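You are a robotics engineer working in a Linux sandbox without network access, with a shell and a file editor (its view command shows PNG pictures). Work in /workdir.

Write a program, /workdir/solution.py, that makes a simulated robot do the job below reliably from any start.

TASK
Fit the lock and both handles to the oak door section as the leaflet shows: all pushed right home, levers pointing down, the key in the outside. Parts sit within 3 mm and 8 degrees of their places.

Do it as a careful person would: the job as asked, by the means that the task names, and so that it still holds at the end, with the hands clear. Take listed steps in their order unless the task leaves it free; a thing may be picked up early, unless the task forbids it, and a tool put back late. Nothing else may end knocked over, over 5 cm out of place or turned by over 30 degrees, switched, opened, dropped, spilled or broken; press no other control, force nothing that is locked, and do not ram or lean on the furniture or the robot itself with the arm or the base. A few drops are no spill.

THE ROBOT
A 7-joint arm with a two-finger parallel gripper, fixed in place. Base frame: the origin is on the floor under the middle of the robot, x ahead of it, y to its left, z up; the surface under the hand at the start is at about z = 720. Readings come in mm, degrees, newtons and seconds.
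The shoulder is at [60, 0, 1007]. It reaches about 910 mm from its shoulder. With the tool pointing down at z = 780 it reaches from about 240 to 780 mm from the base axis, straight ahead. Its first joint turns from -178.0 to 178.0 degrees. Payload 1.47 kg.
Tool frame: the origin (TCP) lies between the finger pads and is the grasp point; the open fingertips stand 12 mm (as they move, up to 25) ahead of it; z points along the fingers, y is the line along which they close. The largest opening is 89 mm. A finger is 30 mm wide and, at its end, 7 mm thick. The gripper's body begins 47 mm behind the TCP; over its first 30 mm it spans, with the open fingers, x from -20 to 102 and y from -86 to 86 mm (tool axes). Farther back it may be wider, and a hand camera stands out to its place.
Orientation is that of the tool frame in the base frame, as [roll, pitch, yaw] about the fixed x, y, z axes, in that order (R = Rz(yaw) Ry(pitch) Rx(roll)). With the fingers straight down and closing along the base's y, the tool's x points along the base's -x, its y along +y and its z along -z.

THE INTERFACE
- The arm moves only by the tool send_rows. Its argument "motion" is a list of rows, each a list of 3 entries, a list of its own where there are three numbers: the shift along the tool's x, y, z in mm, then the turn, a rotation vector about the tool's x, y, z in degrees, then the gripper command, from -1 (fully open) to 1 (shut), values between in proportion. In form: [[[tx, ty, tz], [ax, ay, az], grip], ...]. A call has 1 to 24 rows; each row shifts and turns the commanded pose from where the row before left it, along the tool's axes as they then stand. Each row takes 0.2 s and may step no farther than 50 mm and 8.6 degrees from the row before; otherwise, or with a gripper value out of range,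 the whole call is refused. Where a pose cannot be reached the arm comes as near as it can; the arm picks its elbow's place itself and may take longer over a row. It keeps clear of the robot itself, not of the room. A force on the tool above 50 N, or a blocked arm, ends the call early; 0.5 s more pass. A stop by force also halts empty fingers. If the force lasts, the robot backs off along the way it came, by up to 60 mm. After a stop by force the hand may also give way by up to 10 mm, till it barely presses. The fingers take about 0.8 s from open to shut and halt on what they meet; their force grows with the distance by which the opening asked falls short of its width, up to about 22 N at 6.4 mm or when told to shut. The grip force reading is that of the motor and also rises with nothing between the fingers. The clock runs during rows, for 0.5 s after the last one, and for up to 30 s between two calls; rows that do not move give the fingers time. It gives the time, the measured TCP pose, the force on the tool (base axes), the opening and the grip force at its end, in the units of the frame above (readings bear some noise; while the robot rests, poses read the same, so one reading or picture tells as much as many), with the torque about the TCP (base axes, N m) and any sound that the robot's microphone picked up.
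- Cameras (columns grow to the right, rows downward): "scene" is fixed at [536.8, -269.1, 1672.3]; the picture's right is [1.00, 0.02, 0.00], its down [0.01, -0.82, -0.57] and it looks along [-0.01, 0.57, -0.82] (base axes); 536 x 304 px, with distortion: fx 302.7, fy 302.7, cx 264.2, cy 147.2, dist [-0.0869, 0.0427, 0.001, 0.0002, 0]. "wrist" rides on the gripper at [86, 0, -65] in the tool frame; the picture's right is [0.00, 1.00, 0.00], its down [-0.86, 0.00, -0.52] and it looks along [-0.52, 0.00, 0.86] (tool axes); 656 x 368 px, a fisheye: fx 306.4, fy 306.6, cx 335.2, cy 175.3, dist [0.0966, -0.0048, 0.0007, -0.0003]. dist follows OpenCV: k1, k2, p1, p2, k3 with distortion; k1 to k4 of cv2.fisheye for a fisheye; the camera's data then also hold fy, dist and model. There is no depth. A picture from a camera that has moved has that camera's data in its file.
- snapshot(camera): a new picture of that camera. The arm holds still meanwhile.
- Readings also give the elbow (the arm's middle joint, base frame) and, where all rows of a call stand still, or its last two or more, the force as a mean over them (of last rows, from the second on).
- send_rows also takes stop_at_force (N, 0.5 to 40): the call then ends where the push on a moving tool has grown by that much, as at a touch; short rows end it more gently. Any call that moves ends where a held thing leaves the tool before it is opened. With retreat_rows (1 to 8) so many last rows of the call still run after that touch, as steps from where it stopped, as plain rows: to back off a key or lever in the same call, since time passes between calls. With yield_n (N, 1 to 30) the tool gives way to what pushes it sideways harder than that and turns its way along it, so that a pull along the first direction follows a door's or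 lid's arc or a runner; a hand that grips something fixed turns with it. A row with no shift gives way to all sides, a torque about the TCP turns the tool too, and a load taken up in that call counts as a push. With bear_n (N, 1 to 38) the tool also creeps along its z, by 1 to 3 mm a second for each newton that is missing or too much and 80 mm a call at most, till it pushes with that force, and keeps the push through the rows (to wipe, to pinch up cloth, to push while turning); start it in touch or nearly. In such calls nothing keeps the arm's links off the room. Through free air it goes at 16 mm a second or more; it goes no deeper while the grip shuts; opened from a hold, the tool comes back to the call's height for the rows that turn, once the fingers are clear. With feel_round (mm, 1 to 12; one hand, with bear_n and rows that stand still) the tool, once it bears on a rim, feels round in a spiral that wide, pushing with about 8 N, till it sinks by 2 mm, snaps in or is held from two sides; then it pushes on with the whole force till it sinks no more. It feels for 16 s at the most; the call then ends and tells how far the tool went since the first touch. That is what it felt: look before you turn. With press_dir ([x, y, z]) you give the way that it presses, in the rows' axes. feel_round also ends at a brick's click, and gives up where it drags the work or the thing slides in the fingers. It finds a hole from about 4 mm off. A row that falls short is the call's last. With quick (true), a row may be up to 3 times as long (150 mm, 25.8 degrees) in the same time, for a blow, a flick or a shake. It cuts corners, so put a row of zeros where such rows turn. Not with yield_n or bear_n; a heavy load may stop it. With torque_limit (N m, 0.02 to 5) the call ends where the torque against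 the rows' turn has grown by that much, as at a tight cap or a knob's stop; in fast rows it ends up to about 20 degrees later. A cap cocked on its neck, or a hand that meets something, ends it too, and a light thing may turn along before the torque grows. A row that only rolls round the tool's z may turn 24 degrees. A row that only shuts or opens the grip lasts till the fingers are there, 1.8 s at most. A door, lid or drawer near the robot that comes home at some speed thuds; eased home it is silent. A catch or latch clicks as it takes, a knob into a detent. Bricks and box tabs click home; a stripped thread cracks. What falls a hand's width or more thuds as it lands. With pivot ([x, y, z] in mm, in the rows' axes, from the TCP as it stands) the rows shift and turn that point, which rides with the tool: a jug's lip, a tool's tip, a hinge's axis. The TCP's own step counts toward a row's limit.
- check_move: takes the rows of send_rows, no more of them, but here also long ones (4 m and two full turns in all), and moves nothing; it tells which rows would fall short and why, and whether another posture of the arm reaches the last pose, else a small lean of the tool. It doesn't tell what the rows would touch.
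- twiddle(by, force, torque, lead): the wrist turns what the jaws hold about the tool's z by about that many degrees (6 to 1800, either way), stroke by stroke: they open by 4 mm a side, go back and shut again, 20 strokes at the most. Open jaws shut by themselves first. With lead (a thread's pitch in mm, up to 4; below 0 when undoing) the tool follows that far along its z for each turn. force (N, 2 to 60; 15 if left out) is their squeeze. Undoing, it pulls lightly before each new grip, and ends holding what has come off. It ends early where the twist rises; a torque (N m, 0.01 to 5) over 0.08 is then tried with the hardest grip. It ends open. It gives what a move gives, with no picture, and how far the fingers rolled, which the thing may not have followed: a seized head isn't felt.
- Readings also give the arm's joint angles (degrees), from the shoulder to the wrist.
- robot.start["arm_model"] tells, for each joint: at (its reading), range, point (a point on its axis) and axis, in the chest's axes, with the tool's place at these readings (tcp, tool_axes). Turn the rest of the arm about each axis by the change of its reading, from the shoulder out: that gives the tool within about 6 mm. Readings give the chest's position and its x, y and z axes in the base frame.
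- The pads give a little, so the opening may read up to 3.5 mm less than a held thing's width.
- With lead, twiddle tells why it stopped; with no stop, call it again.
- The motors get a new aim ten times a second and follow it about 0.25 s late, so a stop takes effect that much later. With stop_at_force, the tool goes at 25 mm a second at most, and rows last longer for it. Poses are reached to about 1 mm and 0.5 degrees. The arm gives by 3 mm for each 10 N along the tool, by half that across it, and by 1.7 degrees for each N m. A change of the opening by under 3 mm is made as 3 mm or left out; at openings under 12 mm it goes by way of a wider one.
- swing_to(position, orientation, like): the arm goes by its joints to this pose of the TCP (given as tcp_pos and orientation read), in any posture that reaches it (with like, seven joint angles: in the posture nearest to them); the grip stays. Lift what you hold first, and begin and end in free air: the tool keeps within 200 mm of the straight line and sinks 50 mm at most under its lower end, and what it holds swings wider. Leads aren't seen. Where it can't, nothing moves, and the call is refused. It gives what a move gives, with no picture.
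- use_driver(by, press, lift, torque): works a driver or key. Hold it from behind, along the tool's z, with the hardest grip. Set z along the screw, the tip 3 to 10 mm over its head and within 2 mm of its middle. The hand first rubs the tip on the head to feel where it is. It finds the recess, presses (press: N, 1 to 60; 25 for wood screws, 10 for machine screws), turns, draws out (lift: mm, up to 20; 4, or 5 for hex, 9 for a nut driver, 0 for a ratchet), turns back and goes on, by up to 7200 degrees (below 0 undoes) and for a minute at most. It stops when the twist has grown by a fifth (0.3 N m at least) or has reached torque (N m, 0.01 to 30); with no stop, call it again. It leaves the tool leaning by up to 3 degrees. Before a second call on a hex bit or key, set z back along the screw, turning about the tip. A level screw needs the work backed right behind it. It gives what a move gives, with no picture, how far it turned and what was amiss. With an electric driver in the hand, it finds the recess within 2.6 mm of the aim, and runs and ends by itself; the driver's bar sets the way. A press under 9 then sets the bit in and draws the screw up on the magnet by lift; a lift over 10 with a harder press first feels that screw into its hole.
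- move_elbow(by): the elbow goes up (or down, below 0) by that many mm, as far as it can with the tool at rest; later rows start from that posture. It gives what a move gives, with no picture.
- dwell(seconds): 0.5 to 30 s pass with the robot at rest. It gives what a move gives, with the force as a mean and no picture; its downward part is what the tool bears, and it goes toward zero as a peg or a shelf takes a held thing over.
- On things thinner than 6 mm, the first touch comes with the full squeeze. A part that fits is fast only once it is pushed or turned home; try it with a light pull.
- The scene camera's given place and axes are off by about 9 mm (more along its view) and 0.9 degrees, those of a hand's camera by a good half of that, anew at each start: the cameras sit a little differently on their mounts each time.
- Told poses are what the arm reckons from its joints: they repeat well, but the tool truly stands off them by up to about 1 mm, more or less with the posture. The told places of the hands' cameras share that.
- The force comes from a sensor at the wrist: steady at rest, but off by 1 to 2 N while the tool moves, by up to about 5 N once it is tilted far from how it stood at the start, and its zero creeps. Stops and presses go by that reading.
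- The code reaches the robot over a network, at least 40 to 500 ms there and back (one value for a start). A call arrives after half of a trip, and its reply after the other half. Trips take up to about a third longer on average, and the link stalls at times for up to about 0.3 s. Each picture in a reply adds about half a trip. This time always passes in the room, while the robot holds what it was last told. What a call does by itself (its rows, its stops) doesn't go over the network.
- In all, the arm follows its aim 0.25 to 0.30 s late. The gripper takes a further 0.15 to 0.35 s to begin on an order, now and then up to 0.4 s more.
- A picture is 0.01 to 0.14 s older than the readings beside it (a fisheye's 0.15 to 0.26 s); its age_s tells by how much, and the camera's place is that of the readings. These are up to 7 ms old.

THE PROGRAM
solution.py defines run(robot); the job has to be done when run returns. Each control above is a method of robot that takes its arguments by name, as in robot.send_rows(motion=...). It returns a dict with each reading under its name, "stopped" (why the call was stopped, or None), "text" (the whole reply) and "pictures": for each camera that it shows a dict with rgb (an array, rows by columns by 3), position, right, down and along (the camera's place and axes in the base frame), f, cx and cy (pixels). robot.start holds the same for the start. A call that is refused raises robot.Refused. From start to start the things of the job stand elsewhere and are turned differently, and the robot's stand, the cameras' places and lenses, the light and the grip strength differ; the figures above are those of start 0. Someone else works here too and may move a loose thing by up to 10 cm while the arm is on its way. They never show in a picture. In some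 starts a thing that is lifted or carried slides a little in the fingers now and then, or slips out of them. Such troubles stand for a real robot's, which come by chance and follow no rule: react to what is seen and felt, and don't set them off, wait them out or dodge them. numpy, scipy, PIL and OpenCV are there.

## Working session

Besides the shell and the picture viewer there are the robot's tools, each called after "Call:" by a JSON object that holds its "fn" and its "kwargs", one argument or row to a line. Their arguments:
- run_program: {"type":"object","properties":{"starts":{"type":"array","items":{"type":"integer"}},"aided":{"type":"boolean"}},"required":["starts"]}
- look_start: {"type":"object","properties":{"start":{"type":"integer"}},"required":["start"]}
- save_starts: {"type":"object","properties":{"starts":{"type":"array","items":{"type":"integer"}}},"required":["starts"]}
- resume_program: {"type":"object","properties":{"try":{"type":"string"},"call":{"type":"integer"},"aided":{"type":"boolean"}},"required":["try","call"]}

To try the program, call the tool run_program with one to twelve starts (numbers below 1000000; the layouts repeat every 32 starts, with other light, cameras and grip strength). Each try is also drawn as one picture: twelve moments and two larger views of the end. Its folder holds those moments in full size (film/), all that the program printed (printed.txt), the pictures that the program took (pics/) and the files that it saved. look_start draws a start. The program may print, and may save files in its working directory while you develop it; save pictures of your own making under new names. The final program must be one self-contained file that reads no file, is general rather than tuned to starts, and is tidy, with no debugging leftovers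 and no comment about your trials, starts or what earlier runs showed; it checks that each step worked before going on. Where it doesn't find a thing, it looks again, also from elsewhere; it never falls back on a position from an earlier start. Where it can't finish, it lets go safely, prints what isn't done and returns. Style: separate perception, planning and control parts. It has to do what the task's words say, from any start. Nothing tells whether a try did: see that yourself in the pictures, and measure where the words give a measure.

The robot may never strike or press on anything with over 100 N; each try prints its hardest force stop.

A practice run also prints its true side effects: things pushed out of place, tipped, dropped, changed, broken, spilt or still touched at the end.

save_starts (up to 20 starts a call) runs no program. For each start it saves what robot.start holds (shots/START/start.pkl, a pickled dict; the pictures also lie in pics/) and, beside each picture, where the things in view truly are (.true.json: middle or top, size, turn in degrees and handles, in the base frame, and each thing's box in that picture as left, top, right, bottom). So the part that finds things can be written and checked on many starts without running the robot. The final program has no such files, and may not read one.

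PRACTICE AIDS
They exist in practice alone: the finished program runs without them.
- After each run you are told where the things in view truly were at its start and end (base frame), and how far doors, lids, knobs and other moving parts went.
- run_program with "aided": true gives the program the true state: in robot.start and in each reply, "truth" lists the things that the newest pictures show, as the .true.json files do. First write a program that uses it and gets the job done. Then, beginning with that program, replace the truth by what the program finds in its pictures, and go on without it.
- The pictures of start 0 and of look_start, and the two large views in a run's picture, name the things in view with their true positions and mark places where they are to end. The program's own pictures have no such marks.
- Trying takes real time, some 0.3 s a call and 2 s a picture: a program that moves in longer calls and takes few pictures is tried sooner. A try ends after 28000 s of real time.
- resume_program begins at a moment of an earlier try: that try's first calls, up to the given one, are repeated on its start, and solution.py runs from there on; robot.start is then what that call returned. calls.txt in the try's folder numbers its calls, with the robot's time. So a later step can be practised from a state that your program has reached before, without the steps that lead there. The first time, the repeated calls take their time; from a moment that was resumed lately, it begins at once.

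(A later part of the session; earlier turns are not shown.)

```bash
cd /workdir; cat src/job.py
```

```text
# =============================================================================
# Control: the job
# =============================================================================

TOUCH = 4.0                         # N
PUSHES = 10, 10, 20, 35             # N, for a part that stays out
MOST_FEEDS = 9
MOST_MOVES = 40
MOST_SETBACKS = 5                   # with one part


class Job:
    """Finds the parts, and fits them one by one."""

    def __init__(self, robot):
        self.arm, self.scene, self.load = Arm(robot), Scene(), None
        self.planner = Planner(Kinematics(robot.start), self.arm.mount, self.scene)

    # ---- going and looking ----

    def travel(self, goal):
        """Go to the goal by a free way; whether there is one."""
        load = self.load and (self.load.part.shape, self.load.held)
        obstacles = self.planner.obstacles(self.load and self.load.part)
        if self.planner.gap(self.arm.tool, self.arm.width, obstacles, 0, load) < 0:
            self.arm.slide(raised(self.arm.tool, 40 * Z), 4, TOUCH)
        poses = self.planner.route(self.arm.tool, self.arm.q, goal, self.arm.width, obstacles, load)
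        if poses is not None and not self.arm.follow(poses):
            raise Setback("the arm was stopped on its way")
        self.feel_load()
        return poses is not None

    def go_to(self, goal):
        if not self.travel(goal):
            raise Setback("there is no free way")

    def look_from(self, poses):
        return [self.arm.picture() for T in poses if self.travel(T)]

    def survey(self):
        """Find the door, set the camera's place by it, and find all else."""
        pictures = []
        for views, spots in self.planner.door_searches():
            views = list(views)
            if views and not pictures:
                self.arm.swing(views[0], self.planner.postures(views[:1])[0][0])
            pictures += self.look_from(views)
            if self.scene.find_door(spots, pictures):
                break
        else:
            raise Setback("the door section is not to be seen")
        pictures += self.look_from(self.planner.bench_views(0))
        self.scene.calibrate(pictures)
        self.scene.find_missing(pictures, self.scene.door.centre, BENCH_RADIUS)
        self.scene.calibrate(pictures + self.look_from(self.planner.door_views((-1, 1))))

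    def search(self, round_number):
        """Look over the whole bench again, each round from other places."""
        pictures = self.look_from(self.planner.bench_views(round_number))
        self.scene.review(pictures, self.scene.door.centre, BENCH_RADIUS)
        self.scene.map_bench(pictures)
        self.scene.find_missing(pictures, self.scene.door.centre, BENCH_RADIUS)

    def examine(self, thing, count):
        """Look closely at this thing and its neighbours, and more widely for any that are gone."""
        centre = thing.centre
        pictures = self.look_from(self.planner.views_round(thing, count))
        if self.scene.review(pictures, centre, 130):
            pictures += self.look_from(self.planner.wide_views(centre))
            self.scene.review(pictures, centre, 250)
            self.scene.find_missing(pictures, centre, 200)
            raise Setback("something is not where it was")

    # ---- holding ----

    def feel_load(self):
        if self.load and abs(self.arm.width - self.load.contact.width) > 3.5:
            self.lose_load()

    def lose_load(self):
        part, self.load = self.load.part, None
        self.scene.items.remove(part)
        raise Setback(f"the {part.kind.name} slipped from the fingers")

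    def watch_load(self):
        """Take a picture, and see in it how the load sits in the fingers."""
        self.feel_load()
        picture, part = self.arm.picture(), self.load.part
        self.load.see(picture.in_tool_frame(self.scene.without(part)))
        part.T = picture.tool @ self.load.held
        return picture

    def held_grip(self):
        return Grip(self.load.contact, inv(self.load.held), 0.0, self.load.exact)

    def pick(self, part, move):
        take, grip = move.take, move.grip
        self.arm.open_to(take.opening)
        self.go_to(raised(take.tool, APPROACH * take.away))
        try:
            for gap, step in ((20, 4), (0, 1.0)):
                if not self.scene.confirm(part, self.arm.picture()):
                    raise Setback(f"the {part.kind.name} is not where it was")
                goal = raised(part.T @ grip.tool, gap * take.away)
                if not self.arm.slide(goal, step, TOUCH) and gap_between(self.arm.tool, goal)[0] > 2.5:
                    raise Setback(f"the hand met something on its way to the {part.kind.name}")
            self.scene.confirm(part, self.arm.picture())
            load = Load(part, grip, self.arm.tool)
            self.arm.open_to(0)
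            if abs(self.arm.width - grip.width) > 2.5:
                raise Setback(f"the fingers did not close right on the {part.kind.name}")
            load.see(self.arm.picture().in_tool_frame(self.scene.without(part)))
            if not self.arm.slide(raised(self.arm.tool, self.scene.lift_needed(part) * Z), 4, 14):
                raise Setback(f"the {part.kind.name} does not come up")
        except Setback:
            self.let_go(take)
            raise
        self.load = load
        self.watch_load()

    def let_go(self, stance):
        self.load = None
        self.arm.open_to(stance.opening)
        self.arm.slide(raised(self.arm.tool, 12 * stance.away), 3)
        self.arm.slide(raised(self.arm.tool, (APPROACH - 12) * stance.away), 12)

    def park(self):
        """Put the load away, and make good whatever it has pushed out of place."""
        self.watch_load()
        move = self.planner.parking(self.load.part, self.held_grip())
        if move is None or not self.put(move):
            self.set_down()
        if self.scene.fitted():
            self.make_good((-1, 1))

    def set_down(self):
        """Lower the load onto a free spot of the bench, however it comes to lie."""
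        part = self.load.part
        any(self.travel(T) for T in self.planner.over_free_spots(part, self.load.held))
        height = apply(self.arm.tool @ self.load.held, part.shape.outline)[:, 2].min() - self.scene.height
        self.arm.slide(raised(self.arm.tool, -(height + 10) * Z), 1.5, TOUCH)
        part.T = self.arm.tool @ self.load.held
        self.let_go(Stance(self.arm.tool, Z, self.arm.width + 12, 0))

    # ---- putting in ----

    def sound(self, site):
        """Touch the door's top with the load's leading end, which tells its height better than a picture."""
        load, touches = self.load, []
        for resting, point in self.planner.soundings(load.part.kind, site):
            if not touches:
                self.go_to(raised(resting, 16 * Z) @ inv(load.held))
                self.watch_load()
            self.arm.slide(raised(resting, 3 * Z) @ inv(load.held), 2, TOUCH)
            touches.append((self.arm.touch_down(8, 0.6), point))
            self.arm.slide(raised(self.arm.tool, 8 * Z), 4)
        self.arm.slide(raised(self.arm.tool, -30 * site.way), 10)
        load.touches = [] if any(tool is None for tool, _ in touches) else touches

    def aim(self, site):
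        """Look at the load and the site; where the load has to go, by the arm's own reckoning."""
        picture, load = self.watch_load(), self.load
        told = picture.tool
        target = told @ inv(self.scene.register(picture, site.base)) @ self.scene.target(load.part, site, picture)
        if load.touches and site.sideways:
            heights = [apply(inv(self.scene.door.T) @ tool @ load.held, point)[2] for tool, point in load.touches]
            roll = np.degrees((heights[0] - heights[-1]) / (2 * FITTINGS[load.part.kind].pegs or 1))
            target = nudged(target, site.way, 0, np.mean(heights) - (target - site.T)[2, 3], roll)
        return target

    def approach(self, site):
        """Bring the load right before its site; where it has to go."""
        for _ in range(4):
            if site.sideways:
                self.sound(site)
            self.go_to(raised(site.T, -(site.depth + 24) * site.way) @ inv(self.load.held))
            self.lead(self.aim(site), site, site.depth + 5, 4)
            target = self.aim(site)
            if self.load.touches or not site.sideways:
                return target
            self.lead(target, site, site.depth + 24, 4, None)
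        raise Setback(f"the {self.load.part.kind.name} doesn't stay put in the fingers")

    def short_of(self, target, site):
        return (target - self.arm.tool @ self.load.held)[:3, 3] @ site.way

    def lead(self, target, site, short, step, force=TOUCH):
        """Lead the load to this far short of the target; how far short it comes to be."""
        self.arm.slide(raised(target, -short * site.way) @ inv(self.load.held), step, force)
        return self.short_of(target, site)

    def feed(self, target, site, short, end):
        """Lead the load on from this far short of the target, slowly at first; how far short it comes to be."""
        for goal, step in ((max(end, short - 12), 0.6), (end, 1.2)):
            if short > goal and (short := self.lead(target, site, goal, step)) > goal + 1:
                break
        return short

    def work_in(self, site, end, enough):
        """Lead the load in; how far short it comes to be. A lead-in moves it as it pushes; on a rim it feels round."""
        aim, short = self.approach(site), site.depth + 5
        offset, feels = np.zeros(3), itertools.cycle(FEELS)
        feel = next(feels)
        for _ in range(MOST_FEEDS if site.depth else 1):
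            target = nudged(raised(aim, offset), site.way, *feel)
            self.lead(target, site, short, 1.0, None)
            unloaded = self.arm.force
            short = self.feed(target, site, short, end)
            if enough <= short < 15 and FITTINGS[self.load.part.kind].pegs:
                self.arm.feel_in(site.way, 2, 10)
                return self.short_of(target, site)
            if short < enough:
                break
            push = self.arm.force - unloaded
            sideways = push - (push @ site.way) * site.way
            if np.linalg.norm(sideways) > 0.6 and np.linalg.norm(offset + 0.6 * unit(sideways)) < 3:
                offset = offset + 0.6 * unit(sideways)
            else:
                feel = next(feels)
            short = self.lead(target, site, short + 2.5, 1.5, None)
            self.watch_load()
        return short

    def put(self, move):
        """Bring the load to its site, and let it go once it is borne there; whether that worked."""
        site, part = move.site, self.load.part
        end, enough = (-1.5, 3) if site.home is None else (move.leave.short, FITTINGS[part.kind].most_short + 1.5)
        for _ in range(2):
            short = self.work_in(site, -1.5 if part.kind is LEVER and end == 0 else end, enough)
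            if short < enough and (not site.sideways or self.arm.touch_down(6, 1.5) is not None):
                self.feel_load()
                self.scene.place(part, site, max(short, 0))
                self.let_go(move.leave)
                return True
            self.arm.slide(raised(self.arm.tool, (self.short_of(site.T, site) - site.depth - 24) * site.way), 3)
        return False

    def push(self, part, way, force):
        """Push a part that is in the door towards its home, with the fingers."""
        opening, above, start, end = self.planner.pushing(part, way)
        self.arm.open_to(opening)
        self.go_to(above)
        picture = self.arm.picture()
        bias = picture.tool.copy() @ inv(self.scene.register(picture, self.scene.door))
        if self.arm.slide(bias @ start, 4, TOUCH):
            self.arm.slide(bias @ end, 1.0, force)
            part.T = self.scene.home_of(part)
            self.arm.slide(bias @ raised(end, -10 * way), 5)
        self.arm.slide(raised(self.arm.tool, APPROACH * Z), 15)

    def make_good(self, sides):
        """Look at the door from these sides, and push home whatever stands out; whether all is home."""
        pushes = Counter()
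        while proud := self.scene.inspect(self.look_from(self.planner.door_views(sides))):
            carriers = [part for part in proud if part.kind.through]        # other parts ride on these
            if any(pushes[part] == len(PUSHES) for part in proud):
                return False
            for part in carriers or proud:
                self.push(part, self.scene.way_home(part), PUSHES[pushes[part]])
                pushes[part] += 1
            sides = (-1, 1)
        return True

    def advance(self, part):
        """Move the part once: into the door, or to where it can be taken better."""
        self.examine(part, 3)
        move = self.planner.next_move(part)
        if move is None:
            raise Setback(f"there is no way to take the {part.kind.name}")
        if move.site.base in self.scene.of(*BOARDS):
            self.examine(Thing(part.shape, move.site.T), 2)
        self.pick(part, move)
        move = self.planner.carry_on(part, self.held_grip(), move)
        if move is None:
            raise Setback(f"the {part.kind.name} sits badly in the fingers")
        if not self.put(move):
            raise Setback(f"the {part.kind.name} does not go in")
        if part.home is not None:
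            self.push(part, move.site.way, 10)
            self.make_good(self.scene.sides_of(move.site.way) if part.kind.anchor is None else (-1, 1))

    def next_step(self):
        """The kinds of part that the first unfinished step still needs."""
        return next(filter(None, ([kind for kind in kinds if self.scene.unfitted(kind)] for kinds in STEPS)), [])

    def assemble(self):
        """Work through the steps, going back to one that has come undone; whether all is home in the end."""
        setbacks, searches = Counter(), itertools.count(1)
        for _ in range(MOST_MOVES):
            kinds = self.next_step()
            loose = [part for part in self.scene.of(*kinds) if part.home is None]
            part = min(loose, key=lambda part: (setbacks[part], kinds.index(part.kind)), default=None)
            if setbacks[part] >= MOST_SETBACKS:
                break
            try:
                if self.load:
                    self.park()
                elif part:
                    self.advance(part)
                elif kinds:
                    self.search(next(searches))
                elif self.make_good((-1, 1)) and not self.next_step():
                    return True
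            except (Setback, self.arm.robot.Refused) as setback:
                print(f"Trying again: {setback}.")
                setbacks[part] += 1
        return False

    def withdraw(self):
        """Leave nothing in the hand, and the hand clear."""
        with contextlib.suppress(Setback, self.arm.robot.Refused):
            if self.load:
                self.set_down()
            self.travel(raised(self.arm.tool, max(0, self.scene.height + 330 - self.arm.tool[2, 3]) * Z))

    def run(self):
        done = False
        try:
            self.survey()
            done = self.assemble()
        except (Setback, self.arm.robot.Refused) as setback:
            print(f"Giving up: {setback}.")
        finally:
            self.withdraw()
            undone = [kind.name for kinds in STEPS for kind in kinds for _ in range(self.scene.unfitted(kind))]
            print("All parts are fitted and home." if done else
                  f"Not fitted: {', '.join(undone)}." if undone else "Not all parts could be pushed right home.")


def run(robot):
    Job(robot).run()
```

```bash
cd /workdir; cat src/plan.py
```

```text
# =============================================================================
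# Planning: free paths, views, and how to move a part
# =============================================================================

ARM_RADIUS = 58.0
APPROACH = 60.0                     # length of the straight way to and from a grip
LEAST_GAP = 0.9
REGRIP_COST = 3.0
OVERHANG = 6.0                      # of a part's leading end, when it is to touch the door's top


def raised(T, offset):
    """The pose moved by this offset in the base frame."""
    return shift(offset) @ T


def steepness(poses):
    """The angles between the tool's z and straight down."""
    return np.degrees(np.arccos(np.clip(-poses[..., 2, 2], -1, 1)))


def in_steps(A, B, length, angle):
    """Poses from A, left out, to B in even steps that are no larger than these."""
    count = max(1, int(np.ceil(np.max(np.divide(gap_between(A, B), (length, angle))))))
    return [blend(A, B, k / count) for k in range(1, count + 1)]


def runs_to_ends(poses):
    """For each pose of a path, how far it is along the path from the start and from the end."""
    run = np.cumsum([0] + [np.dot(gap_between(A, B), (1, 1.5)) for A, B in zip(poses, poses[1:])])
    return run, run[-1] - run


def refined(poses, least):
    """The path in steps that shrink to this length towards its ends."""
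    room = np.minimum(*runs_to_ends(poses))
    steps = least + 0.3 * np.minimum(room[:-1], room[1:])
    return poses[:1] + [T for A, B, step in zip(poses, poses[1:], steps) for T in in_steps(A, B, step, step / 1.5)]


def nudged(T, way, sideways, upwards, roll):
    """The pose moved across the way, and rolled about it."""
    about = frame(T[:3, 3], Z if abs(way[2]) < 0.7 else T[:3, 1], way)
    return about @ twist((upwards, sideways, 0, 0, 0, roll)) @ inv(about) @ T


class Site:
    """A place for a part on a base, if any, reached straight along way; it meets something from depth short of it on."""

    def __init__(self, local, base=None, way=-Z, depth=0.0, cost=0.0, home=None):
        self.local, self.base, self.way, self.depth, self.cost, self.home = local, base, way, depth, cost, home

    @property
    def T(self):
        return self.local if self.base is None else self.base.T @ self.local

    @property
    def sideways(self):
        return abs(self.way[2]) < 0.7


class Stance:
    """The tool's pose where it takes or leaves a part, and the way by which the open hand comes or goes."""

    def __init__(self, tool, away, opening, cost, short=0.0):
        self.tool, self.away, self.opening, self.cost, self.short = tool, away, opening, cost, short


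class Move:
    """A part taken with a grip and left at a site."""

    def __init__(self, grip, take, site, leave, cost):
        self.grip, self.take, self.site, self.leave, self.cost = grip, take, site, leave, cost


class Planner:
    """Finds ways for the arm among the things of the scene."""

    def __init__(self, kinematics, mount, scene):
        self.kinematics, self.mount, self.scene = kinematics, mount, scene
        column = Shape().prism(arc((0, 0), 80, count=13)[:-1], -270, 80).prism(arc((0, 0), 175, count=13)[:-1], -400, -264)
        self.body = Thing(column, shift(kinematics.shoulder))

    def obstacles(self, *left_out):
        return [*self.scene.without(*left_out), *self.scene.walls]

    def postures(self, poses, near=None):
        """Postures for the poses, and whether the arm takes them with ease."""
        q, reached = self.kinematics.inverse(np.array(poses), near)
        return q, reached & (q[:, 1] > -32) & (np.abs(q[:, 2]) < 60) & (q[:, 5] > 12) & (np.abs(q[:, 6]) < 170)

    def gap(self, tool, opening, obstacles, limit, load=None):
        """The least gap, up to limit, from the obstacles and the bench to the hand and its load."""
        hand = Thing(hand_shape(round(opening)), tool)
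        for thing in [hand] if load is None else [hand, Thing(load[0], tool @ load[1])]:
            limit = min(limit, apply(thing.T, thing.shape.outline)[:, 2].min() - self.scene.height)
            for obstacle in (*obstacles, self.body):
                limit = thing.clearance(obstacle, limit) if limit > -1 else limit
        return limit

    def arm_gap(self, q, obstacles, limit):
        """The least gap, up to limit, from the obstacles and the bench to the forearm in these postures."""
        joints = self.kinematics.forward(q)[1].swapaxes(0, 1)
        axis = np.r_[np.linspace(joints[3], joints[5], 9), np.linspace(joints[5], joints[6], 3)].reshape(-1, 3)
        gaps = [obstacle.distance(axis, ARM_RADIUS + limit + 1) for obstacle in obstacles]
        return min(limit, min([axis[:, 2].min() - self.scene.height, *gaps]) - ARM_RADIUS)

    def arm_is_free(self, poses, obstacles, least_gap=5):
        q, reached = self.postures(poses)
        return reached.all() and self.arm_gap(q, obstacles, least_gap) >= least_gap

    # ---- paths ----

    def route(self, start, q, goal, opening, obstacles, load=None):
        """Tool poses that lead freely from start, in posture q, to the goal; None if there are none."""
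        end, reached = self.postures([goal])
        heights = self.scene.height + np.array([0, 130, 200, 270, 340, 420])[int(gap_between(start, goal)[0] > 100):]
        for pull, height in itertools.product((0, 70, 160), heights) if reached[0] else ():
            tops = [self.drawn_in(raised(T, max(0, height - T[2, 3]) * Z), pull) for T in (start, goal)]
            ends, reached = self.postures(tops, [q, end[0]])
            if reached[1] and (reached[0] or gap_between(start, tops[0])[0] < 1):
                sweep = np.linspace(*ends, int(np.abs(ends[1] - ends[0]).max() / 4) + 2)
                middle = list(self.kinematics.forward(sweep)[0])
                poses = [start, *in_steps(start, tops[0], 25, 6), *middle[1:-1], tops[1], *in_steps(tops[1], goal, 25, 6)]
                if self.is_free(poses, opening, obstacles, load):
                    return refined(poses, 10)[1:]
        return None

    def drawn_in(self, T, pull):
        outward = (T[:3, 3] - self.kinematics.shoulder) * (1, 1, 0)
        return raised(T, -np.clip(np.linalg.norm(outward) - 420, 0, pull) * unit(outward))

    def is_free(self, poses, opening, obstacles, load):
        """Whether a path keeps clear of everything, the more so the farther it is from its ends."""
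        q, reached = self.postures(poses)
        reached[0] = True
        if self.arm_gap(q[reached], obstacles, 4) < self.arm_gap(q[:1], obstacles, 6) - 2:
            return False
        poses = refined(poses, 4)
        needs = np.clip(0.15 * np.minimum(*runs_to_ends(poses)) - 1, -0.5, 20)
        order = np.argsort(np.arange(len(poses)) * 0.618 % 1)
        return all(self.gap(poses[k], opening, obstacles, needs[k], load) >= needs[k] for k in order)

    # ---- views ----

    def viewpoint(self, target, side, slant, distance):
        """The tool's pose from which the camera sees the target just clear of the fingers.

        The camera stands towards the heading side from the target, slant degrees off the vertical.
        """
        sight = self.mount.T[:3, :3] @ apply(turn(X, 8), Z)
        T = frame((0, 0, 0), level(side), -Z) @ turn(Y, np.degrees(np.arctan2(-sight[0], sight[2])) - slant)
        return raised(T, target - apply(T, self.mount.T[:3, 3] + distance * sight))

    def views(self, target, options, least_gap=25):
        """Of the options (side, slant, distance), in their order, the tool poses that are reached and free."""
        poses, obstacles = [self.viewpoint(target, *option) for option in options], self.obstacles()
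        for T, q, reached in zip(poses, *self.postures(poses)):
            if reached and self.arm_gap(q, obstacles, self.gap(T, FULL_OPENING, obstacles, least_gap)) >= least_gap:
                yield T

    def one_view_each(self, wishes):
        """For each (target, side, slant, distance) the view asked for, or one much like it."""
        changes = sorted(itertools.product((0, -20, 20), (0, -9, 9, -18, 18)), key=lambda change: np.abs(change) @ (1, 2.1))
        for target, side, slant, distance in wishes:
            yield from itertools.islice(self.views(target, [(side + a, slant + b, distance + 1.5 * abs(b)) for a, b in changes]), 1)

    def door_searches(self):
        """Rounds of views from high over the bench, each with the spots at which the door may stand."""
        base = self.kinematics.shoulder * (1, 1, 0) + BENCH_HEIGHT * Z
        spots = spots_round(base, 700)
        for sides in ((55, 25, -5), (-35, 10, 40, 80), (110, -65)):
            yield self.one_view_each((base + 500 * level(side), side, 2, 500) for side in sides), spots[cdist(spots, [base])[:, 0] > 300]

    def bench_views(self, round_number):
        """A near and a far row of views along the bench; they differ from round to round."""
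        ahead, stagger = heading(self.scene.foot[:3, 0]), (0, 50, -50)[round_number % 3]
        rows = [(-70, y, 14) for y in (-340, -120, 120, 340)] + [(150, y, -14) for y in (340, 120, -120, -340)]
        return self.one_view_each((apply(self.scene.foot, (x - abs(stagger), y + stagger, 0)), ahead - stagger / 2, slant, 405)
                                  for x, y, slant in rows)

    def door_views(self, sides):
        """Two close views of each of these sides of the door."""
        ahead = heading(self.scene.door.T[:3, 0])
        return self.one_view_each((apply(self.scene.door.T, (x, 30 * side, -50)), ahead + side * swing, slant, distance)
                                  for side in sides for x, swing, slant, distance in ((-10, 115, 32, 235), (10, 62, 50, 215)))

    def wide_views(self, centre):
        ahead = heading(centre - self.kinematics.shoulder)
        return self.one_view_each((centre, ahead + swing, slant, 390) for swing, slant in ((-70, 18), (0, -10), (70, 18)))

    def views_round(self, item, count):
        """Tool poses for close looks at the item from different sides."""
        options = itertools.product(range(0, 360, 30), (-25, -5, 15, 35), (200, 270))
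        points, others = apply(item.T, item.shape.points), self.scene.without(item)
        poses = list(self.views(item.centre, list(options), 35))
        eyes = np.array([apply(T, self.mount.T[:3, 3]) for T in poses]).reshape(-1, 3)
        shown = np.array([1 - np.any([other.hides(eye, points) for other in others], 0).mean() for eye in eyes])
        worth, chosen = 3 * shown - np.linalg.norm(eyes - item.centre, axis=1) / 200 - steepness(np.array(poses)) / 100, []
        for _ in range(min(count, len(poses))):
            spread = cdist(unit(eyes - item.centre), unit(eyes[chosen] - item.centre)).min(1, initial=0.9)
            chosen.append(np.argmax(worth + 2 * spread))
        return sorted((poses[k] for k in chosen), key=lambda T: wrap(heading(T[:, 0]) - heading(item.centre)))

    # ---- moving parts ----

    def stance(self, tool, part, width, openings, obstacles):
        """The best way for the open hand to or from a part that it holds with the tool at this pose."""
        tight, best = self.gap(tool, width, obstacles, 4), None
        for opening, away in itertools.product(openings, (-tool[:3, 2], Z)) if tight > LEAST_GAP else ():
            opening, gap = min(opening, FULL_OPENING), tight
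            poses = [raised(tool, length * away) for length in (0, 8, 20, 38, APPROACH)]
            for T in poses:
                if gap > LEAST_GAP:
                    gap = Thing(hand_shape(round(opening)), T).clearance(part, self.gap(T, opening, obstacles, gap))
            cost = (4 - gap) / 2.5 + (openings[0] - opening) / 30
            if gap > LEAST_GAP and (best is None or cost < best.cost - 0.05) and self.arm_is_free(poses[::4], obstacles):
                best = Stance(tool, away, opening, cost)
            if best is not None and gap >= tight - 0.1:
                break
        return best

    def taking(self, part, grip, obstacles):
        tool = part.T @ grip.tool
        way_up = [raised(tool, share * self.scene.lift_needed(part) * Z) for share in (0.3, 0.6, 1)]
        stance = self.stance(tool, part, grip.width, (grip.width + 16, grip.width + 9), obstacles)
        free = stance and all(self.gap(T, grip.width, obstacles, 1) >= 1 for T in way_up) and self.arm_is_free(way_up[-1:], obstacles)
        return stance if free else None

    def leaving(self, kind, grip, site, obstacles):
        most_short = FITTINGS[kind].most_short if site.home is not None else 0
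        for short in np.arange(max(0, most_short - 24), most_short + 0.1, 1.0):
            T = raised(site.T, -short * site.way)
            if short == most_short or self.gap(T @ grip.tool, grip.width, obstacles, 1.5) >= 1.5:
                break
        stance = self.stance(T @ grip.tool, Thing(kind.shape, T), grip.width, (grip.width + 9,), obstacles)
        way_in = [raised(site.T @ grip.tool, -length * site.way) for length in np.linspace(short + 4, site.depth + 20, 4)]
        if stance is None or any(self.gap(T, grip.width, obstacles, 1) < 1 for T in way_in) or not self.arm_is_free(way_in[-1:], obstacles):
            return None
        stance.short, stance.cost = short, stance.cost + short / max(most_short, 1)
        return stance

    def strain(self, tools, widths):
        """The cost of these tool poses, by their steepness and a low wrist; endless where the hand would dip into the bench."""
        up, corners = tools[:, 2, :3], np.concatenate([solid.corners for solid in hand_shape(0).solids[6:]])
        tips = up[:, 2] * fingertip(widths) - np.abs(up[:, 0]) * PAD_HALF - np.abs(up[:, 1]) * (widths / 2 + 7.5)
        clear = tools[:, 2, 3] + np.minimum(tips, (up @ corners.T).min(1)) > self.scene.height + LEAST_GAP
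        wrist = tools[:, 2, 3] - WRIST_LENGTH * up[:, 2] - self.scene.height
        return np.where(clear & (steepness(tools) < 100), (steepness(tools) / 45) ** 2 + (130 - wrist).clip(0) / 20, np.inf)

    def pairs(self, part, sites, grips, held):
        """Yield (least cost, site, grip) for all that the arm reaches, the cheapest first."""
        tools, widths = np.array([grip.tool for grip in grips]), np.array([grip.width for grip in grips])
        costs = np.array([grip.cost for grip in grips]) + (0 if held else self.strain(part.T @ tools, widths))
        usable, taken = np.flatnonzero(np.isfinite(costs)), {}
        ends = np.array([site.T @ tools[usable] for site in sites])
        costs = np.array([costs[usable] + site.cost + self.strain(poses, widths[usable]) for site, poses in zip(sites, ends)])
        costs[np.einsum("sgij,j,si->sg", ends[..., :3, :3], self.mount.T[:3, 3], [site.way for site in sites]) > 20] = np.inf
        order = np.transpose(np.unravel_index(np.argsort(costs, None)[:np.isfinite(costs).sum()], costs.shape))
        while len(order):
            new = [k for k in set(order[:100, 1]) if k not in taken]
            if new:
                taken.update(zip(new, held | self.postures(part.T @ tools[usable[new]])[1]))
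                order = order[[taken.get(k, True) for k in order[:, 1]]]
                continue
            batch, order = order[:100], order[100:]
            for s, k in batch[self.postures(ends[batch[:, 0], batch[:, 1]])[1]]:
                yield costs[s, k], sites[s], grips[usable[k]]

    def best_move(self, part, sites, grips, obstacles, held, rivals, onward=lambda site: 0):
        """The cheapest of the first few ways to bring the part to one of the sites; onward tells the cost from a site on."""
        take = lru_cache(None)(lambda grip: None if held else self.taking(part, grip, obstacles))
        moves, rests = [], {}
        for cost, site, grip in itertools.islice(self.pairs(part, sites, grips, held), 2500) if sites and grips else ():
            if len(moves) >= rivals or len(rests) > 24:
                break
            if (held or take(grip)) and np.isfinite(rests.get(site, 0)):
                leave = self.leaving(part.kind, grip, site, obstacles)
                if leave and site not in rests:
                    rests[site] = onward(site)
                if leave and np.isfinite(rests[site]):
                    moves.append(Move(grip, take(grip), site, leave, cost + leave.cost + rests[site] + (0 if held else take(grip).cost)))
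        return min(moves, key=lambda move: move.cost, default=None)

    def homes(self, kind):
        """The sites in the door that still lack a part of this kind."""
        door, taken = self.scene.door, [item.home for item in self.scene.of(kind)]
        return [Site(home @ twin, door, sign * (door.T @ home)[:3, :3] @ kind.entry, FITTINGS[kind].depth, home=k)
                for k, home in enumerate(self.scene.homes(kind)) if k not in taken
                for twin in kind.twins for sign in (1, -1)[:1 + kind.through]]

    def vacant(self, part, sites):
        others = [other for other in self.scene.without(part) if other.kind in PARTS + LEAFLETS]
        return [site for site in sites if all(Thing(part.shape, site.T).clearance(other, 6) >= 6 for other in others)]

    def bench_sites(self, part, attitudes):
        """Sites at free spots of the bench; the later spots and attitudes count for less."""
        return self.vacant(part, [Site(shift(spot) @ T, cost=0.1 * n + 0.3 * (k // 2))
                                  for n, spot in enumerate(self.scene.free_spots(part, 3))
                                  for k, attitude in enumerate(attitudes) for T in resting(part.shape, [attitude], 30)])

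    def stations(self, part):
        """Sites where the part can be set down to be taken anew, this time as it has to be held."""
        kind, sites = part.kind, []
        if kind in (PLATE, ROSE):
            return self.bench_sites(part, [turn(Y, roll) @ twin for roll in (0, -20, 20, -40, 40) for twin in kind.twins])
        if kind not in (LOCK, LEVER):
            return self.open_sites(part)
        for board in self.scene.of(*BOARDS):
            sites += [Site(T, board, depth=58 if kind is LEVER else 28) for T in board.kind.holders.get(kind, ())]
        if kind is LOCK and not self.scene.fitted():
            sites += [Site(shift(0, 0, 6.5) @ turn(Z, a) @ turn(X, b) @ shift(0, 0, 35), self.scene.door, cost=1.0)
                      for a in (0, 180) for b in (-90, 90)]
        return self.vacant(part, sites)

    def open_sites(self, part):
        """Sites where the part would lie as it does now, but with room all round."""
        return self.bench_sites(part, [max(part.kind.attitudes, key=lambda attitude: attitude[2, :3] @ part.T[2, :3])])

    def next_move(self, part, grip=None, stops=2, at=None):
        """The part's next move on its way into the door, with so many stops at most; None if there is none.

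        grip is the one in which it is held by now; at is a pose for a rough plan from there.
        """
        held, start, obstacles = grip is not None, part if at is None else Item(part.kind, at), self.obstacles(part)
        grips, rough = [grip] if held else FITTINGS[part.kind].grips, at is not None
        move = self.best_move(start, self.homes(part.kind), [grip for grip in grips if grip.exact], obstacles, held, 1 if rough else 30)
        for later, sites in enumerate((self.stations, self.open_sites)[:stops]):
            def onward(site):
                rest = self.next_move(part, None, later, site.T)
                return np.inf if rest is None else rest.cost + REGRIP_COST

            if move is None or move.cost > (2 * later + 1) * (REGRIP_COST + 2):
                detour = self.best_move(start, sites(part), grips, obstacles, held, 1 if rough else (8, 2)[later], onward)
                move = min(filter(None, (move, detour)), key=lambda move: move.cost, default=None)
        return move

    def carry_on(self, part, grip, move):
        """The move as planned, with the grip as it has turned out; failing that, a new one."""
        obstacles = self.obstacles(part)
        return self.best_move(part, [move.site], [grip], obstacles, True, 1) or self.next_move(part, grip)

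    def parking(self, part, grip):
        """A move that leaves the held part where it stands or lies securely, or None."""
        return self.best_move(part, self.stations(part) + self.open_sites(part), [grip], self.obstacles(part), True, 8)

    def over_free_spots(self, part, held):
        """Poses of the tool, pointing down, that hold the part a little over free spots of the bench."""
        for spot, swing in itertools.product(self.scene.free_spots(part, 3), (0, 60, -60)):
            T = frame(spot, level(heading(spot) + swing), -Z)
            outline = apply(T @ held, part.shape.outline)
            yield raised(T, spot - np.r_[outline[:, :2].mean(0), outline[:, 2].min() - APPROACH])

    def soundings(self, kind, site):
        """Poses of the part with its leading end, or each peg in turn, on the door's top; with each, the point that touches."""
        fitting, door = FITTINGS[kind], self.scene.door.T
        up, across = door[:3, 2], np.cross(site.way, door[:3, 2])
        for side in (-1, 1) if fitting.pegs else (0,):
            foot = side * fitting.pegs * across - OVERHANG / 2 * site.way
            point = apply(inv(site.T), site.T[:3, 3] + fitting.front * site.way - fitting.sole * up + foot)
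            T = nudged(site.T, site.way, 0, 0, 8 * side)
            yield raised(T, door[:3, 3] + (OVERHANG - 22) * site.way + foot - apply(T, point)), point

    def pushing(self, part, way):
        """The opening, and the tool's poses over, before and at the end of a push that brings the part home.

        A lever hangs on the spindle so that it would take that along; a push that rises lifts it free.
        """
        fitting, home, slack = FITTINGS[part.kind], self.scene.home_of(part), self.scene.slack(part)
        back = apply(home, fitting.back * (1, np.sign(way @ home[:3, 1]) if part.kind.through else 1, 1))
        tip, run = fingertip(fitting.straddle), max((home - part.T)[:3, 3] @ way, 0) + (4 if part.kind is LEVER else 8)
        if part.kind is LOCK:
            end = frame(back + tip * Z, home[:3, 0] + home[:3, 1], -Z)
        else:
            end = frame(back - PAD_HALF * way + (tip - 5) * Z, -way, -Z)
        course = way + (part.kind is LEVER and not slack) * min(1.5, 20 / run) * Z
        start, beyond = raised(end, -run * course), 0 if slack or part.kind.through or part.kind is KEY else 3
        return fitting.straddle, raised(start, 45 * Z), start, raised(end, (beyond - slack) * course)
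```

```bash
cd /workdir; cat src/scene.py
```

```text
# =============================================================================
# Perception: what stands where
# =============================================================================

BENCH_HEIGHT = 720.0                # roughly; the door's foot tells it better
SURE = 0.38                         # the least support with which a thing counts as seen
GONE = 0.25                         # with less, a thing is no longer there
HOME_TOLERANCE = 1.5
MOST_SLACK = 2.1
SPINDLE_PLAY = 2.3                  # degrees, in the lock's hub
GAUGE_LENGTHS = 0, -3, 3, -7, 7, -12, 12, -20, 20
SEATED = (2, 2, 0.4, 3, 3, 4)        # how far a part in a holder may be from where the holder has it
BENCH_CELL = 10.0
BENCH_RADIUS = 600.0                # the parts lie this near the door
SLIPS = [(0, 0, 0), (0, 4, 0), (0, 9, 0), (4, 0, 0), (-4, 0, 0), (0, 0, 9), (0, 0, -9)]     # along, across, round
REACH = 880.0                       # nothing farther from the base axis can be picked up


def best_of(items):
    return max(items, key=lambda item: item.support, default=None)


class Scene:
    """The door, the bench top, and the things that have been found."""

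    def __init__(self):
        self.door, self.items, self.bench, self.walls = None, [], np.zeros((0, 3)), []

    def without(self, *items):
        return [item for item in self.items if item not in items]

    def of(self, *kinds):
        return [item for item in self.items if item.kind in kinds]

    @property
    def foot(self):
        """The door's frame, lowered to the bench."""
        return self.door.T @ shift(0, 0, -DOOR_HEIGHT)

    @property
    def height(self):
        return BENCH_HEIGHT if self.door is None else self.foot[2, 3]

    def fitted(self):
        return [item for item in self.items if item.home is not None]

    def lift_needed(self, part):
        """How far the part has to rise to be clear of a holder."""
        return 75.0 if part.kind is LEVER and part.T[2, 2] > 0.7 else 45.0

    def free_spots(self, part, count):
        """Points of the bench, apart from each other, with the most room round them for the part."""
        points = self.bench[np.abs(np.linalg.norm(self.bench[:, :2], axis=1) - 550) < 190][::5]
        radius = np.linalg.norm(points[:, :2], axis=1)
        room = np.min([cdist(points[:, :2], apply(item.T, item.shape.outline[::3])[:, :2]).min(1) for item in self.without(part)], 0)
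        inland = (cdist(points, self.bench) < part.shape.radius + 25).sum(1) * BENCH_CELL ** 2 / (np.pi * (part.shape.radius + 25) ** 2)
        worth, spots = np.minimum(room, part.shape.radius + 70) + 200 * inland - 0.25 * np.abs(radius - 520), []
        for _ in range(count):
            spots.append(np.r_[points[np.argmax(worth), :2], self.height])
            worth[np.linalg.norm(points - spots[-1], axis=1) < 90] = -np.inf
        return spots

    def weigh(self, item, pictures, others, give=None):
        """Fit the item to the pictures that show it best, and note their support; give starts with the item's y, levelled."""
        large = item.shape.radius > 150
        views = best_pictures(item.centre[None], pictures, others, 8 if large else 5)[0]
        if views:
            fit([item], views, others, give or ((20, 20, 6, 1, 1, 10) if large else (10, 10, 4, 8, 8, 12)),
                (12, 6, 3) if large else (8, 4, 2.5), frame(item.centre, item.T[:3, 1] + 1e-6 * X, Z))
        item.support = support(item, views, others) * min(1, 0.6 + 0.2 * len(views)) if views else 0.0
        return item

    def polish(self, item, pictures, others, give=None):
        """Weigh the item, and its look-alike poses too; it takes the best of them."""
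        self.weigh(item, pictures, others, give)
        for _ in range(3):
            rivals = [self.weigh(Item(item.kind, item.T @ doubt), pictures, others, give) for doubt in item.kind.doubts]
            rival = best_of(rival for rival in rivals if rival.support > item.support + 0.01 and self.has_room(rival, others))
            if rival is None:
                break
            item.T, item.support = rival.T, rival.support
        return item

    def seek(self, kind, spots, pictures, others):
        """The best borne out thing of this kind near the spots that is clear of the others, or None."""
        for picture in pictures:
            picture.explain(others)
        found = [self.weigh(Item(kind, T), pictures, others) for T in search(kind.shape, kind.rests, spots, pictures, others)]
        found = sorted((item for item in found if self.has_room(item, others)), key=lambda item: -item.support)
        found = [self.polish(item, pictures, others) for item in found[:4] if item.support > found[0].support - 0.1]
        return best_of(item for item in found if self.has_room(item, others))

    def settle(self, part):
        """Put a part that is seen to all but touch the bench right onto it."""
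        gap = apply(part.T, part.shape.outline)[:, 2].min() - self.height
        if part.home is None and -5 < gap < 2:
            part.T = shift(0, 0, -gap) @ part.T

    def has_room(self, item, others):
        outline = apply(item.T, item.shape.outline)
        middle = outline[np.linalg.norm(outline - item.centre, axis=1) < 45]
        sunk = item.kind in PARTS and np.any(middle[:, 2] < self.foot[2, 3] - 5)
        return not sunk and all(item.clearance(other, 0) > -6 for other in others)

    def find_door(self, spots, pictures):
        door = self.seek(DOOR, spots, pictures, [])
        if door is not None and door.support > 0.25:
            self.door, self.items = door, [door]
        return self.door is not None

    def calibrate(self, pictures):
        """Fix the door's pose and the camera's place on the hand together."""
        for _ in range(2):
            self.polish(self.door, pictures, [])
            fit([self.door], pictures, [], (10, 10, 10, 1, 1, 5), (10, 6, 4, 2.5, 2), mount_give=(6, 6, 6, 1, 1, 1))
        self.door.support = support(self.door, pictures)

    def map_bench(self, pictures):
        """Find the points round the door where the pictures show bare bench top."""
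        steps = np.arange(-700, 701, BENCH_CELL)
        local = np.array([(a, b, 0) for a, b in itertools.product(steps, steps)])
        points = apply(self.foot, local)
        tones = np.array([np.where(picture.visible(points, self.items)[:, None],
                                   picture.sample(picture.project(points)[None])[0], np.nan) for picture in pictures])
        hues = np.dstack([np.log(tones[..., :1] + 15) / 15, tones[..., 1:] / (tones[..., :1] + 15)])
        usual = np.nanmedian(hues[:, self.door.shape.solids[2].distance(local - DOOR_HEIGHT * Z) < 60], (0, 1))
        votes = (np.abs(hues - usual).max(2) < 0.06).sum(0)
        bare = (votes > 0.6 * np.isfinite(tones[..., 0]).sum(0)).reshape(len(steps), -1).astype(np.uint8)
        bare = cv2.morphologyEx(bare, cv2.MORPH_OPEN, np.ones((3, 3)))
        patches = cv2.connectedComponents(cv2.dilate(bare, np.ones((5, 5))))[1] * bare
        self.bench = np.unique(np.r_[self.bench, points[patches.ravel() == np.bincount(patches[patches > 0]).argmax()]], axis=0)
        self.put_up_walls()

    def put_up_walls(self):
        """Bar the room beside the bench, which hasn't been looked at."""
        local = apply(inv(self.foot), self.bench)
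        self.walls = [Thing(Shape().box(local[:, 0].min() + 100, 600, y, y + side * 60, 0, 600, edges=False), self.foot)
                      for side, y in ((-1, local[:, 1].min() - 80), (1, local[:, 1].max() + 80))]

    def resting_spots(self, centre, radius):
        """Spots round the centre, on the bench and on the boards, near which a part could lie."""
        spots = spots_round(np.r_[centre[:2], self.foot[2, 3]], radius)
        spots = spots[np.linalg.norm(spots[:, :2], axis=1) < REACH]
        on_bench = np.array([np.any(np.abs(self.bench - spot).max(1) < CELL) for spot in spots])
        on_board = np.array([any(board.distance(spot[None], CELL) < CELL / 2 for board in self.of(DOOR, *BOARDS)) for spot in spots])
        return np.r_[spots[on_bench], spots[on_board] + BOARD_THICKNESS * Z]

    def lacks(self, kind):
        return len(self.of(kind)) < max(1, len(kind.homes))

    def unfitted(self, kind):
        """How many homes of this kind are still empty."""
        return len(kind.homes) - sum(item.kind is kind for item in self.fitted())

    def keep(self, item, least=SURE):
        if item is not None and item.support > least:
            self.items.append(item)
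        return item in self.items

    def find_missing(self, pictures, centre, radius):
        """Search these pictures for all that isn't known: boards, leaflets, parts in their holders, loose parts."""
        for kind in filter(self.lacks, BOARDS + LEAFLETS):
            self.keep(self.seek(kind, spots_round(np.r_[centre[:2], self.foot[2, 3]], radius + 100), pictures, self.items), 0.48)
        if not len(self.bench):
            self.map_bench(pictures)
        for board in self.of(*BOARDS):
            for kind, poses in board.kind.holders.items():
                if self.lacks(kind):
                    held = [self.weigh(Item(kind, board.T @ T), pictures, self.items, SEATED) for T in poses]
                    best = self.polish(best_of(held), pictures, self.items, SEATED)
                    self.keep(best if self.has_room(best, self.without(board)) else None)
        for kind in PARTS:
            while self.lacks(kind) and self.keep(self.seek(kind, self.resting_spots(centre, radius), pictures, self.items), 0.3):
                pass

    def shows(self, item, pictures, share):
        """In how many of the pictures this share of the item is in view."""
        points, count = apply(item.T, item.shape.points), 0
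        for picture in pictures:
            front = points[~item.hides(picture.eye, points)]
            near = np.linalg.norm(item.centre - picture.eye) < 550
            count += near and picture.visible(front, self.without(item)).mean() > share
        return count

    def refit(self, item, pictures):
        """Fit a loose thing anew; a part is taken to rest level unless the pictures clearly say otherwise."""
        kind, others = item.kind, self.without(item)
        if kind not in PARTS:
            return self.polish(item, pictures, others, (4, 4, 1.5, 0.3, 0.3, 2))
        free = self.polish(Item(kind, item.T), pictures, others, (4, 4, 3, 6, 6, 6))
        flat = best_of(self.polish(Item(kind, T), pictures, others, (4, 4, 1, 6 if kind.wheel and abs(T[2, 1]) < 0.1 else 0.1, 0.1, 6))
                       for T in kind.levelled(item.T) + kind.levelled(free.T))
        best = flat if flat is not None and flat.support > free.support - 0.05 else free
        item.T, item.support = best.T, best.support
        self.settle(item)
        return item

    def review(self, pictures, centre, radius):
        """Fit the loose things near the centre to new pictures; forget those that are gone, and return them."""
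        gone = []
        for item in self.of(*BOARDS, *LEAFLETS) + self.of(*PARTS):
            near = item.home is None and item.distance(centre[None], radius) < radius
            views = best_pictures(item.centre[None], pictures, self.without(item), 8)[0] if near else []
            if self.shows(item, views, 0.6 if item.kind in PARTS else 0.4) >= 2 and self.refit(item, views).support < GONE:
                gone.append(item)
                self.items.remove(item)
        return gone

    def confirm(self, part, picture):
        """Fit a part that is about to be taken to a close picture; whether it is still there."""
        seen = Item(part.kind, part.T)
        fit([seen], [picture], self.without(part), (0.7, 0.7, 0.3, 0.2, 0.2, 0.4), (8, 4, 2.5))
        part.support = edge_support(seen, [picture], self.without(part))
        if part.support > GONE:
            part.T = seen.T
        return part.support > GONE

    def register(self, picture, base):
        """Correct the picture's tool pose by the door or a board in it, and return that pose."""
        if base is not None:
            items = [base, *self.fitted()] if base is self.door else [base]
            body = [Thing(item.shape, item.T) for item in items]
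            give = (0.8, 0.8, 0.8, 0.12, 0.12, 0.12) if base is self.door else (1.5, 1.5, 0.8, 0.15, 0.15, 0.4)
            fit(body, [picture], self.without(*items), give, (6, 3, 2), shift(picture.tool[:3, 3]))
            picture.move_to(base.T @ inv(body[0].T) @ picture.tool)
        return picture.tool

    def homes(self, kind):
        """The kind's homes in the door's frame. A spindle that bears just one lever tips within its play."""
        levers, hub = [item.home for item in self.fitted() if item.kind is LEVER], SPINDLE.homes[0]
        tilt = SPINDLE_PLAY * (levers.count(0) - levers.count(1)) * (kind in (SPINDLE, LEVER))
        return [hub @ turn(X, tilt) @ inv(hub) @ home for home in kind.homes]

    def home_of(self, part):
        return self.door.T @ self.homes(part.kind)[part.home]

    def target(self, part, site, picture):
        """The part's pose at the site, moved sideways along with what it goes on or into, as the picture shows that."""
        for anchor in self.of(part.kind.anchor) if site.home is not None else ():
            end = anchor.shape.outline[:, 1].max() * -np.sign(site.way @ anchor.T[:3, 1]) * Y
            seen, sideways = Thing(anchor.shape, anchor.T), self.door.T[:3, 0]
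            give = (0.2, 0.5, 0.1, 1.0, 0.1, 1.0) if anchor.kind is SPINDLE else (0.3, 0.5, 0.1, 0.1, 0.1, 0.1)
            fit([seen], [picture], self.without(anchor), give, (4, 2), anchor.T)
            offset = apply(seen.T, end) - apply(self.home_of(anchor), end)
            return shift((offset @ sideways) * sideways + (part.kind is KEY) * (offset @ site.way) * site.way) @ site.T
        return site.T

    def place(self, part, site, short):
        part.home = site.home
        part.T = shift(-short * site.way) @ (site.T if site.home is None else self.home_of(part))

    def sides_of(self, way):
        """The door's sides, -1 outside and 1 inside, that show a part which went in this way."""
        return (1,) if way @ self.door.T[:3, 1] < -0.5 else (-1,)

    def way_home(self, part):
        """The direction from a part in the door towards its home."""
        axis = self.home_of(part)[:3, :3] @ part.kind.entry
        return -axis if part.kind.through and (self.home_of(part) - part.T)[:3, 3] @ axis < 0 else axis

    def shortfall(self, part):
        return (self.home_of(part) - part.T)[:3, 3] @ self.way_home(part)

    def slack(self, part):
        """How far from home the part is best left: two levers that move as one with the spindle share a small gap."""
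        shares = [self.shortfall(lever) / 2 for lever in self.fitted() if lever.kind is part.kind is LEVER]
        return sum(shares) if len(shares) == 2 and 0.6 < sum(shares) < MOST_SLACK else 0.0

    def gauge(self, part, pictures):
        """See how far a part in the door stands from its home."""
        home, others, entry = self.home_of(part), self.without(part), part.kind.entry
        rivals = [Item(part.kind, part.T)] + [Item(part.kind, home @ shift(length * entry)) for length in GAUGE_LENGTHS]
        swing = (2, 1.5, 1) if part.kind is LEVER else (0.3, 0.3, 0.3)
        for rival in rivals:
            fit([rival], pictures, others, np.r_[0.3 + 2.5 * np.abs(entry), swing], (6, 3, 2), rival.T)
            rival.support = edge_support(rival, pictures, others) + 0.02 * (rival is rivals[0])
        best = best_of(rivals)
        part.T, part.support = home @ shift((apply(inv(home), best.T[:3, 3]) @ entry) * entry), best.support

    def inspect(self, pictures):
        """Gauge the parts in the door that the pictures show, and forget those that have come off; those that aren't home."""
        for picture in pictures:
            self.register(picture, self.door)
        gauged = []
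        for part in self.fitted():
            if self.shows(part, pictures, 0.04 if part.kind.through else 0.15):
                self.gauge(part, pictures)
                if part.support < GONE and part.kind not in (LOCK, CYLINDER, SPINDLE) and self.shows(part, pictures, 0.3):
                    self.items.remove(part)
                else:
                    gauged.append(part)
        return [part for part in gauged if self.shortfall(part) > max(HOME_TOLERANCE, self.slack(part) + 0.6)]


class Load:
    """A part between the pads. Its pose in the tool frame follows from where it lay and from the pictures since."""

    def __init__(self, part, grip, tool):
        self.part, self.contact, self.exact = part, grip.contact, grip.exact
        self.held = self.guess = grip.contact.seated(inv(tool) @ part.T)
        self.views, self.touches = [], []       # a touch is the tool's pose when a point of the part met the door's top

    def fitted(self, T, slip, views, give, reaches):
        line = T[:3, :3] @ self.contact.line
        about = frame(apply(T, self.contact.point), line, np.cross(line, Y))
        item = Item(self.part.kind, about @ twist((slip[0], 0, slip[1], 0, slip[2], 0)) @ inv(about) @ T)
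        fit([item], views, [], give, reaches, about)
        item.support = edge_support(item, views[-1:])
        return item

    def see(self, view):
        """Take in a new picture, given in the tool frame; whether the part has slid."""
        earlier, roll = self.views[-3:], 0.1 if self.contact.flat or self.part.kind is ROSE else 1.0
        steady = self.fitted(self.guess, SLIPS[0], [*earlier, view], (0.5, 0.2, 0.3, roll, 0.3, 0.2), (5, 3, 2))
        self.held, self.views, self.part.support = steady.T, [*earlier, view], steady.support
        if not earlier:
            return False
        slid = best_of(self.fitted(steady.T, slip, [view], (3, 0.2, 3, 4 * roll, 6, 0.2), (12, 6, 3, 2)) for slip in SLIPS)
        gain, loss = slid.support - steady.support, edge_support(steady, earlier) - edge_support(slid, earlier)
        if gain < 0.04 or gain + loss < 0.16:
            return False
        self.held = self.guess = slid.T
        self.views, self.touches, self.part.support = [view], [], slid.support
        return True
```

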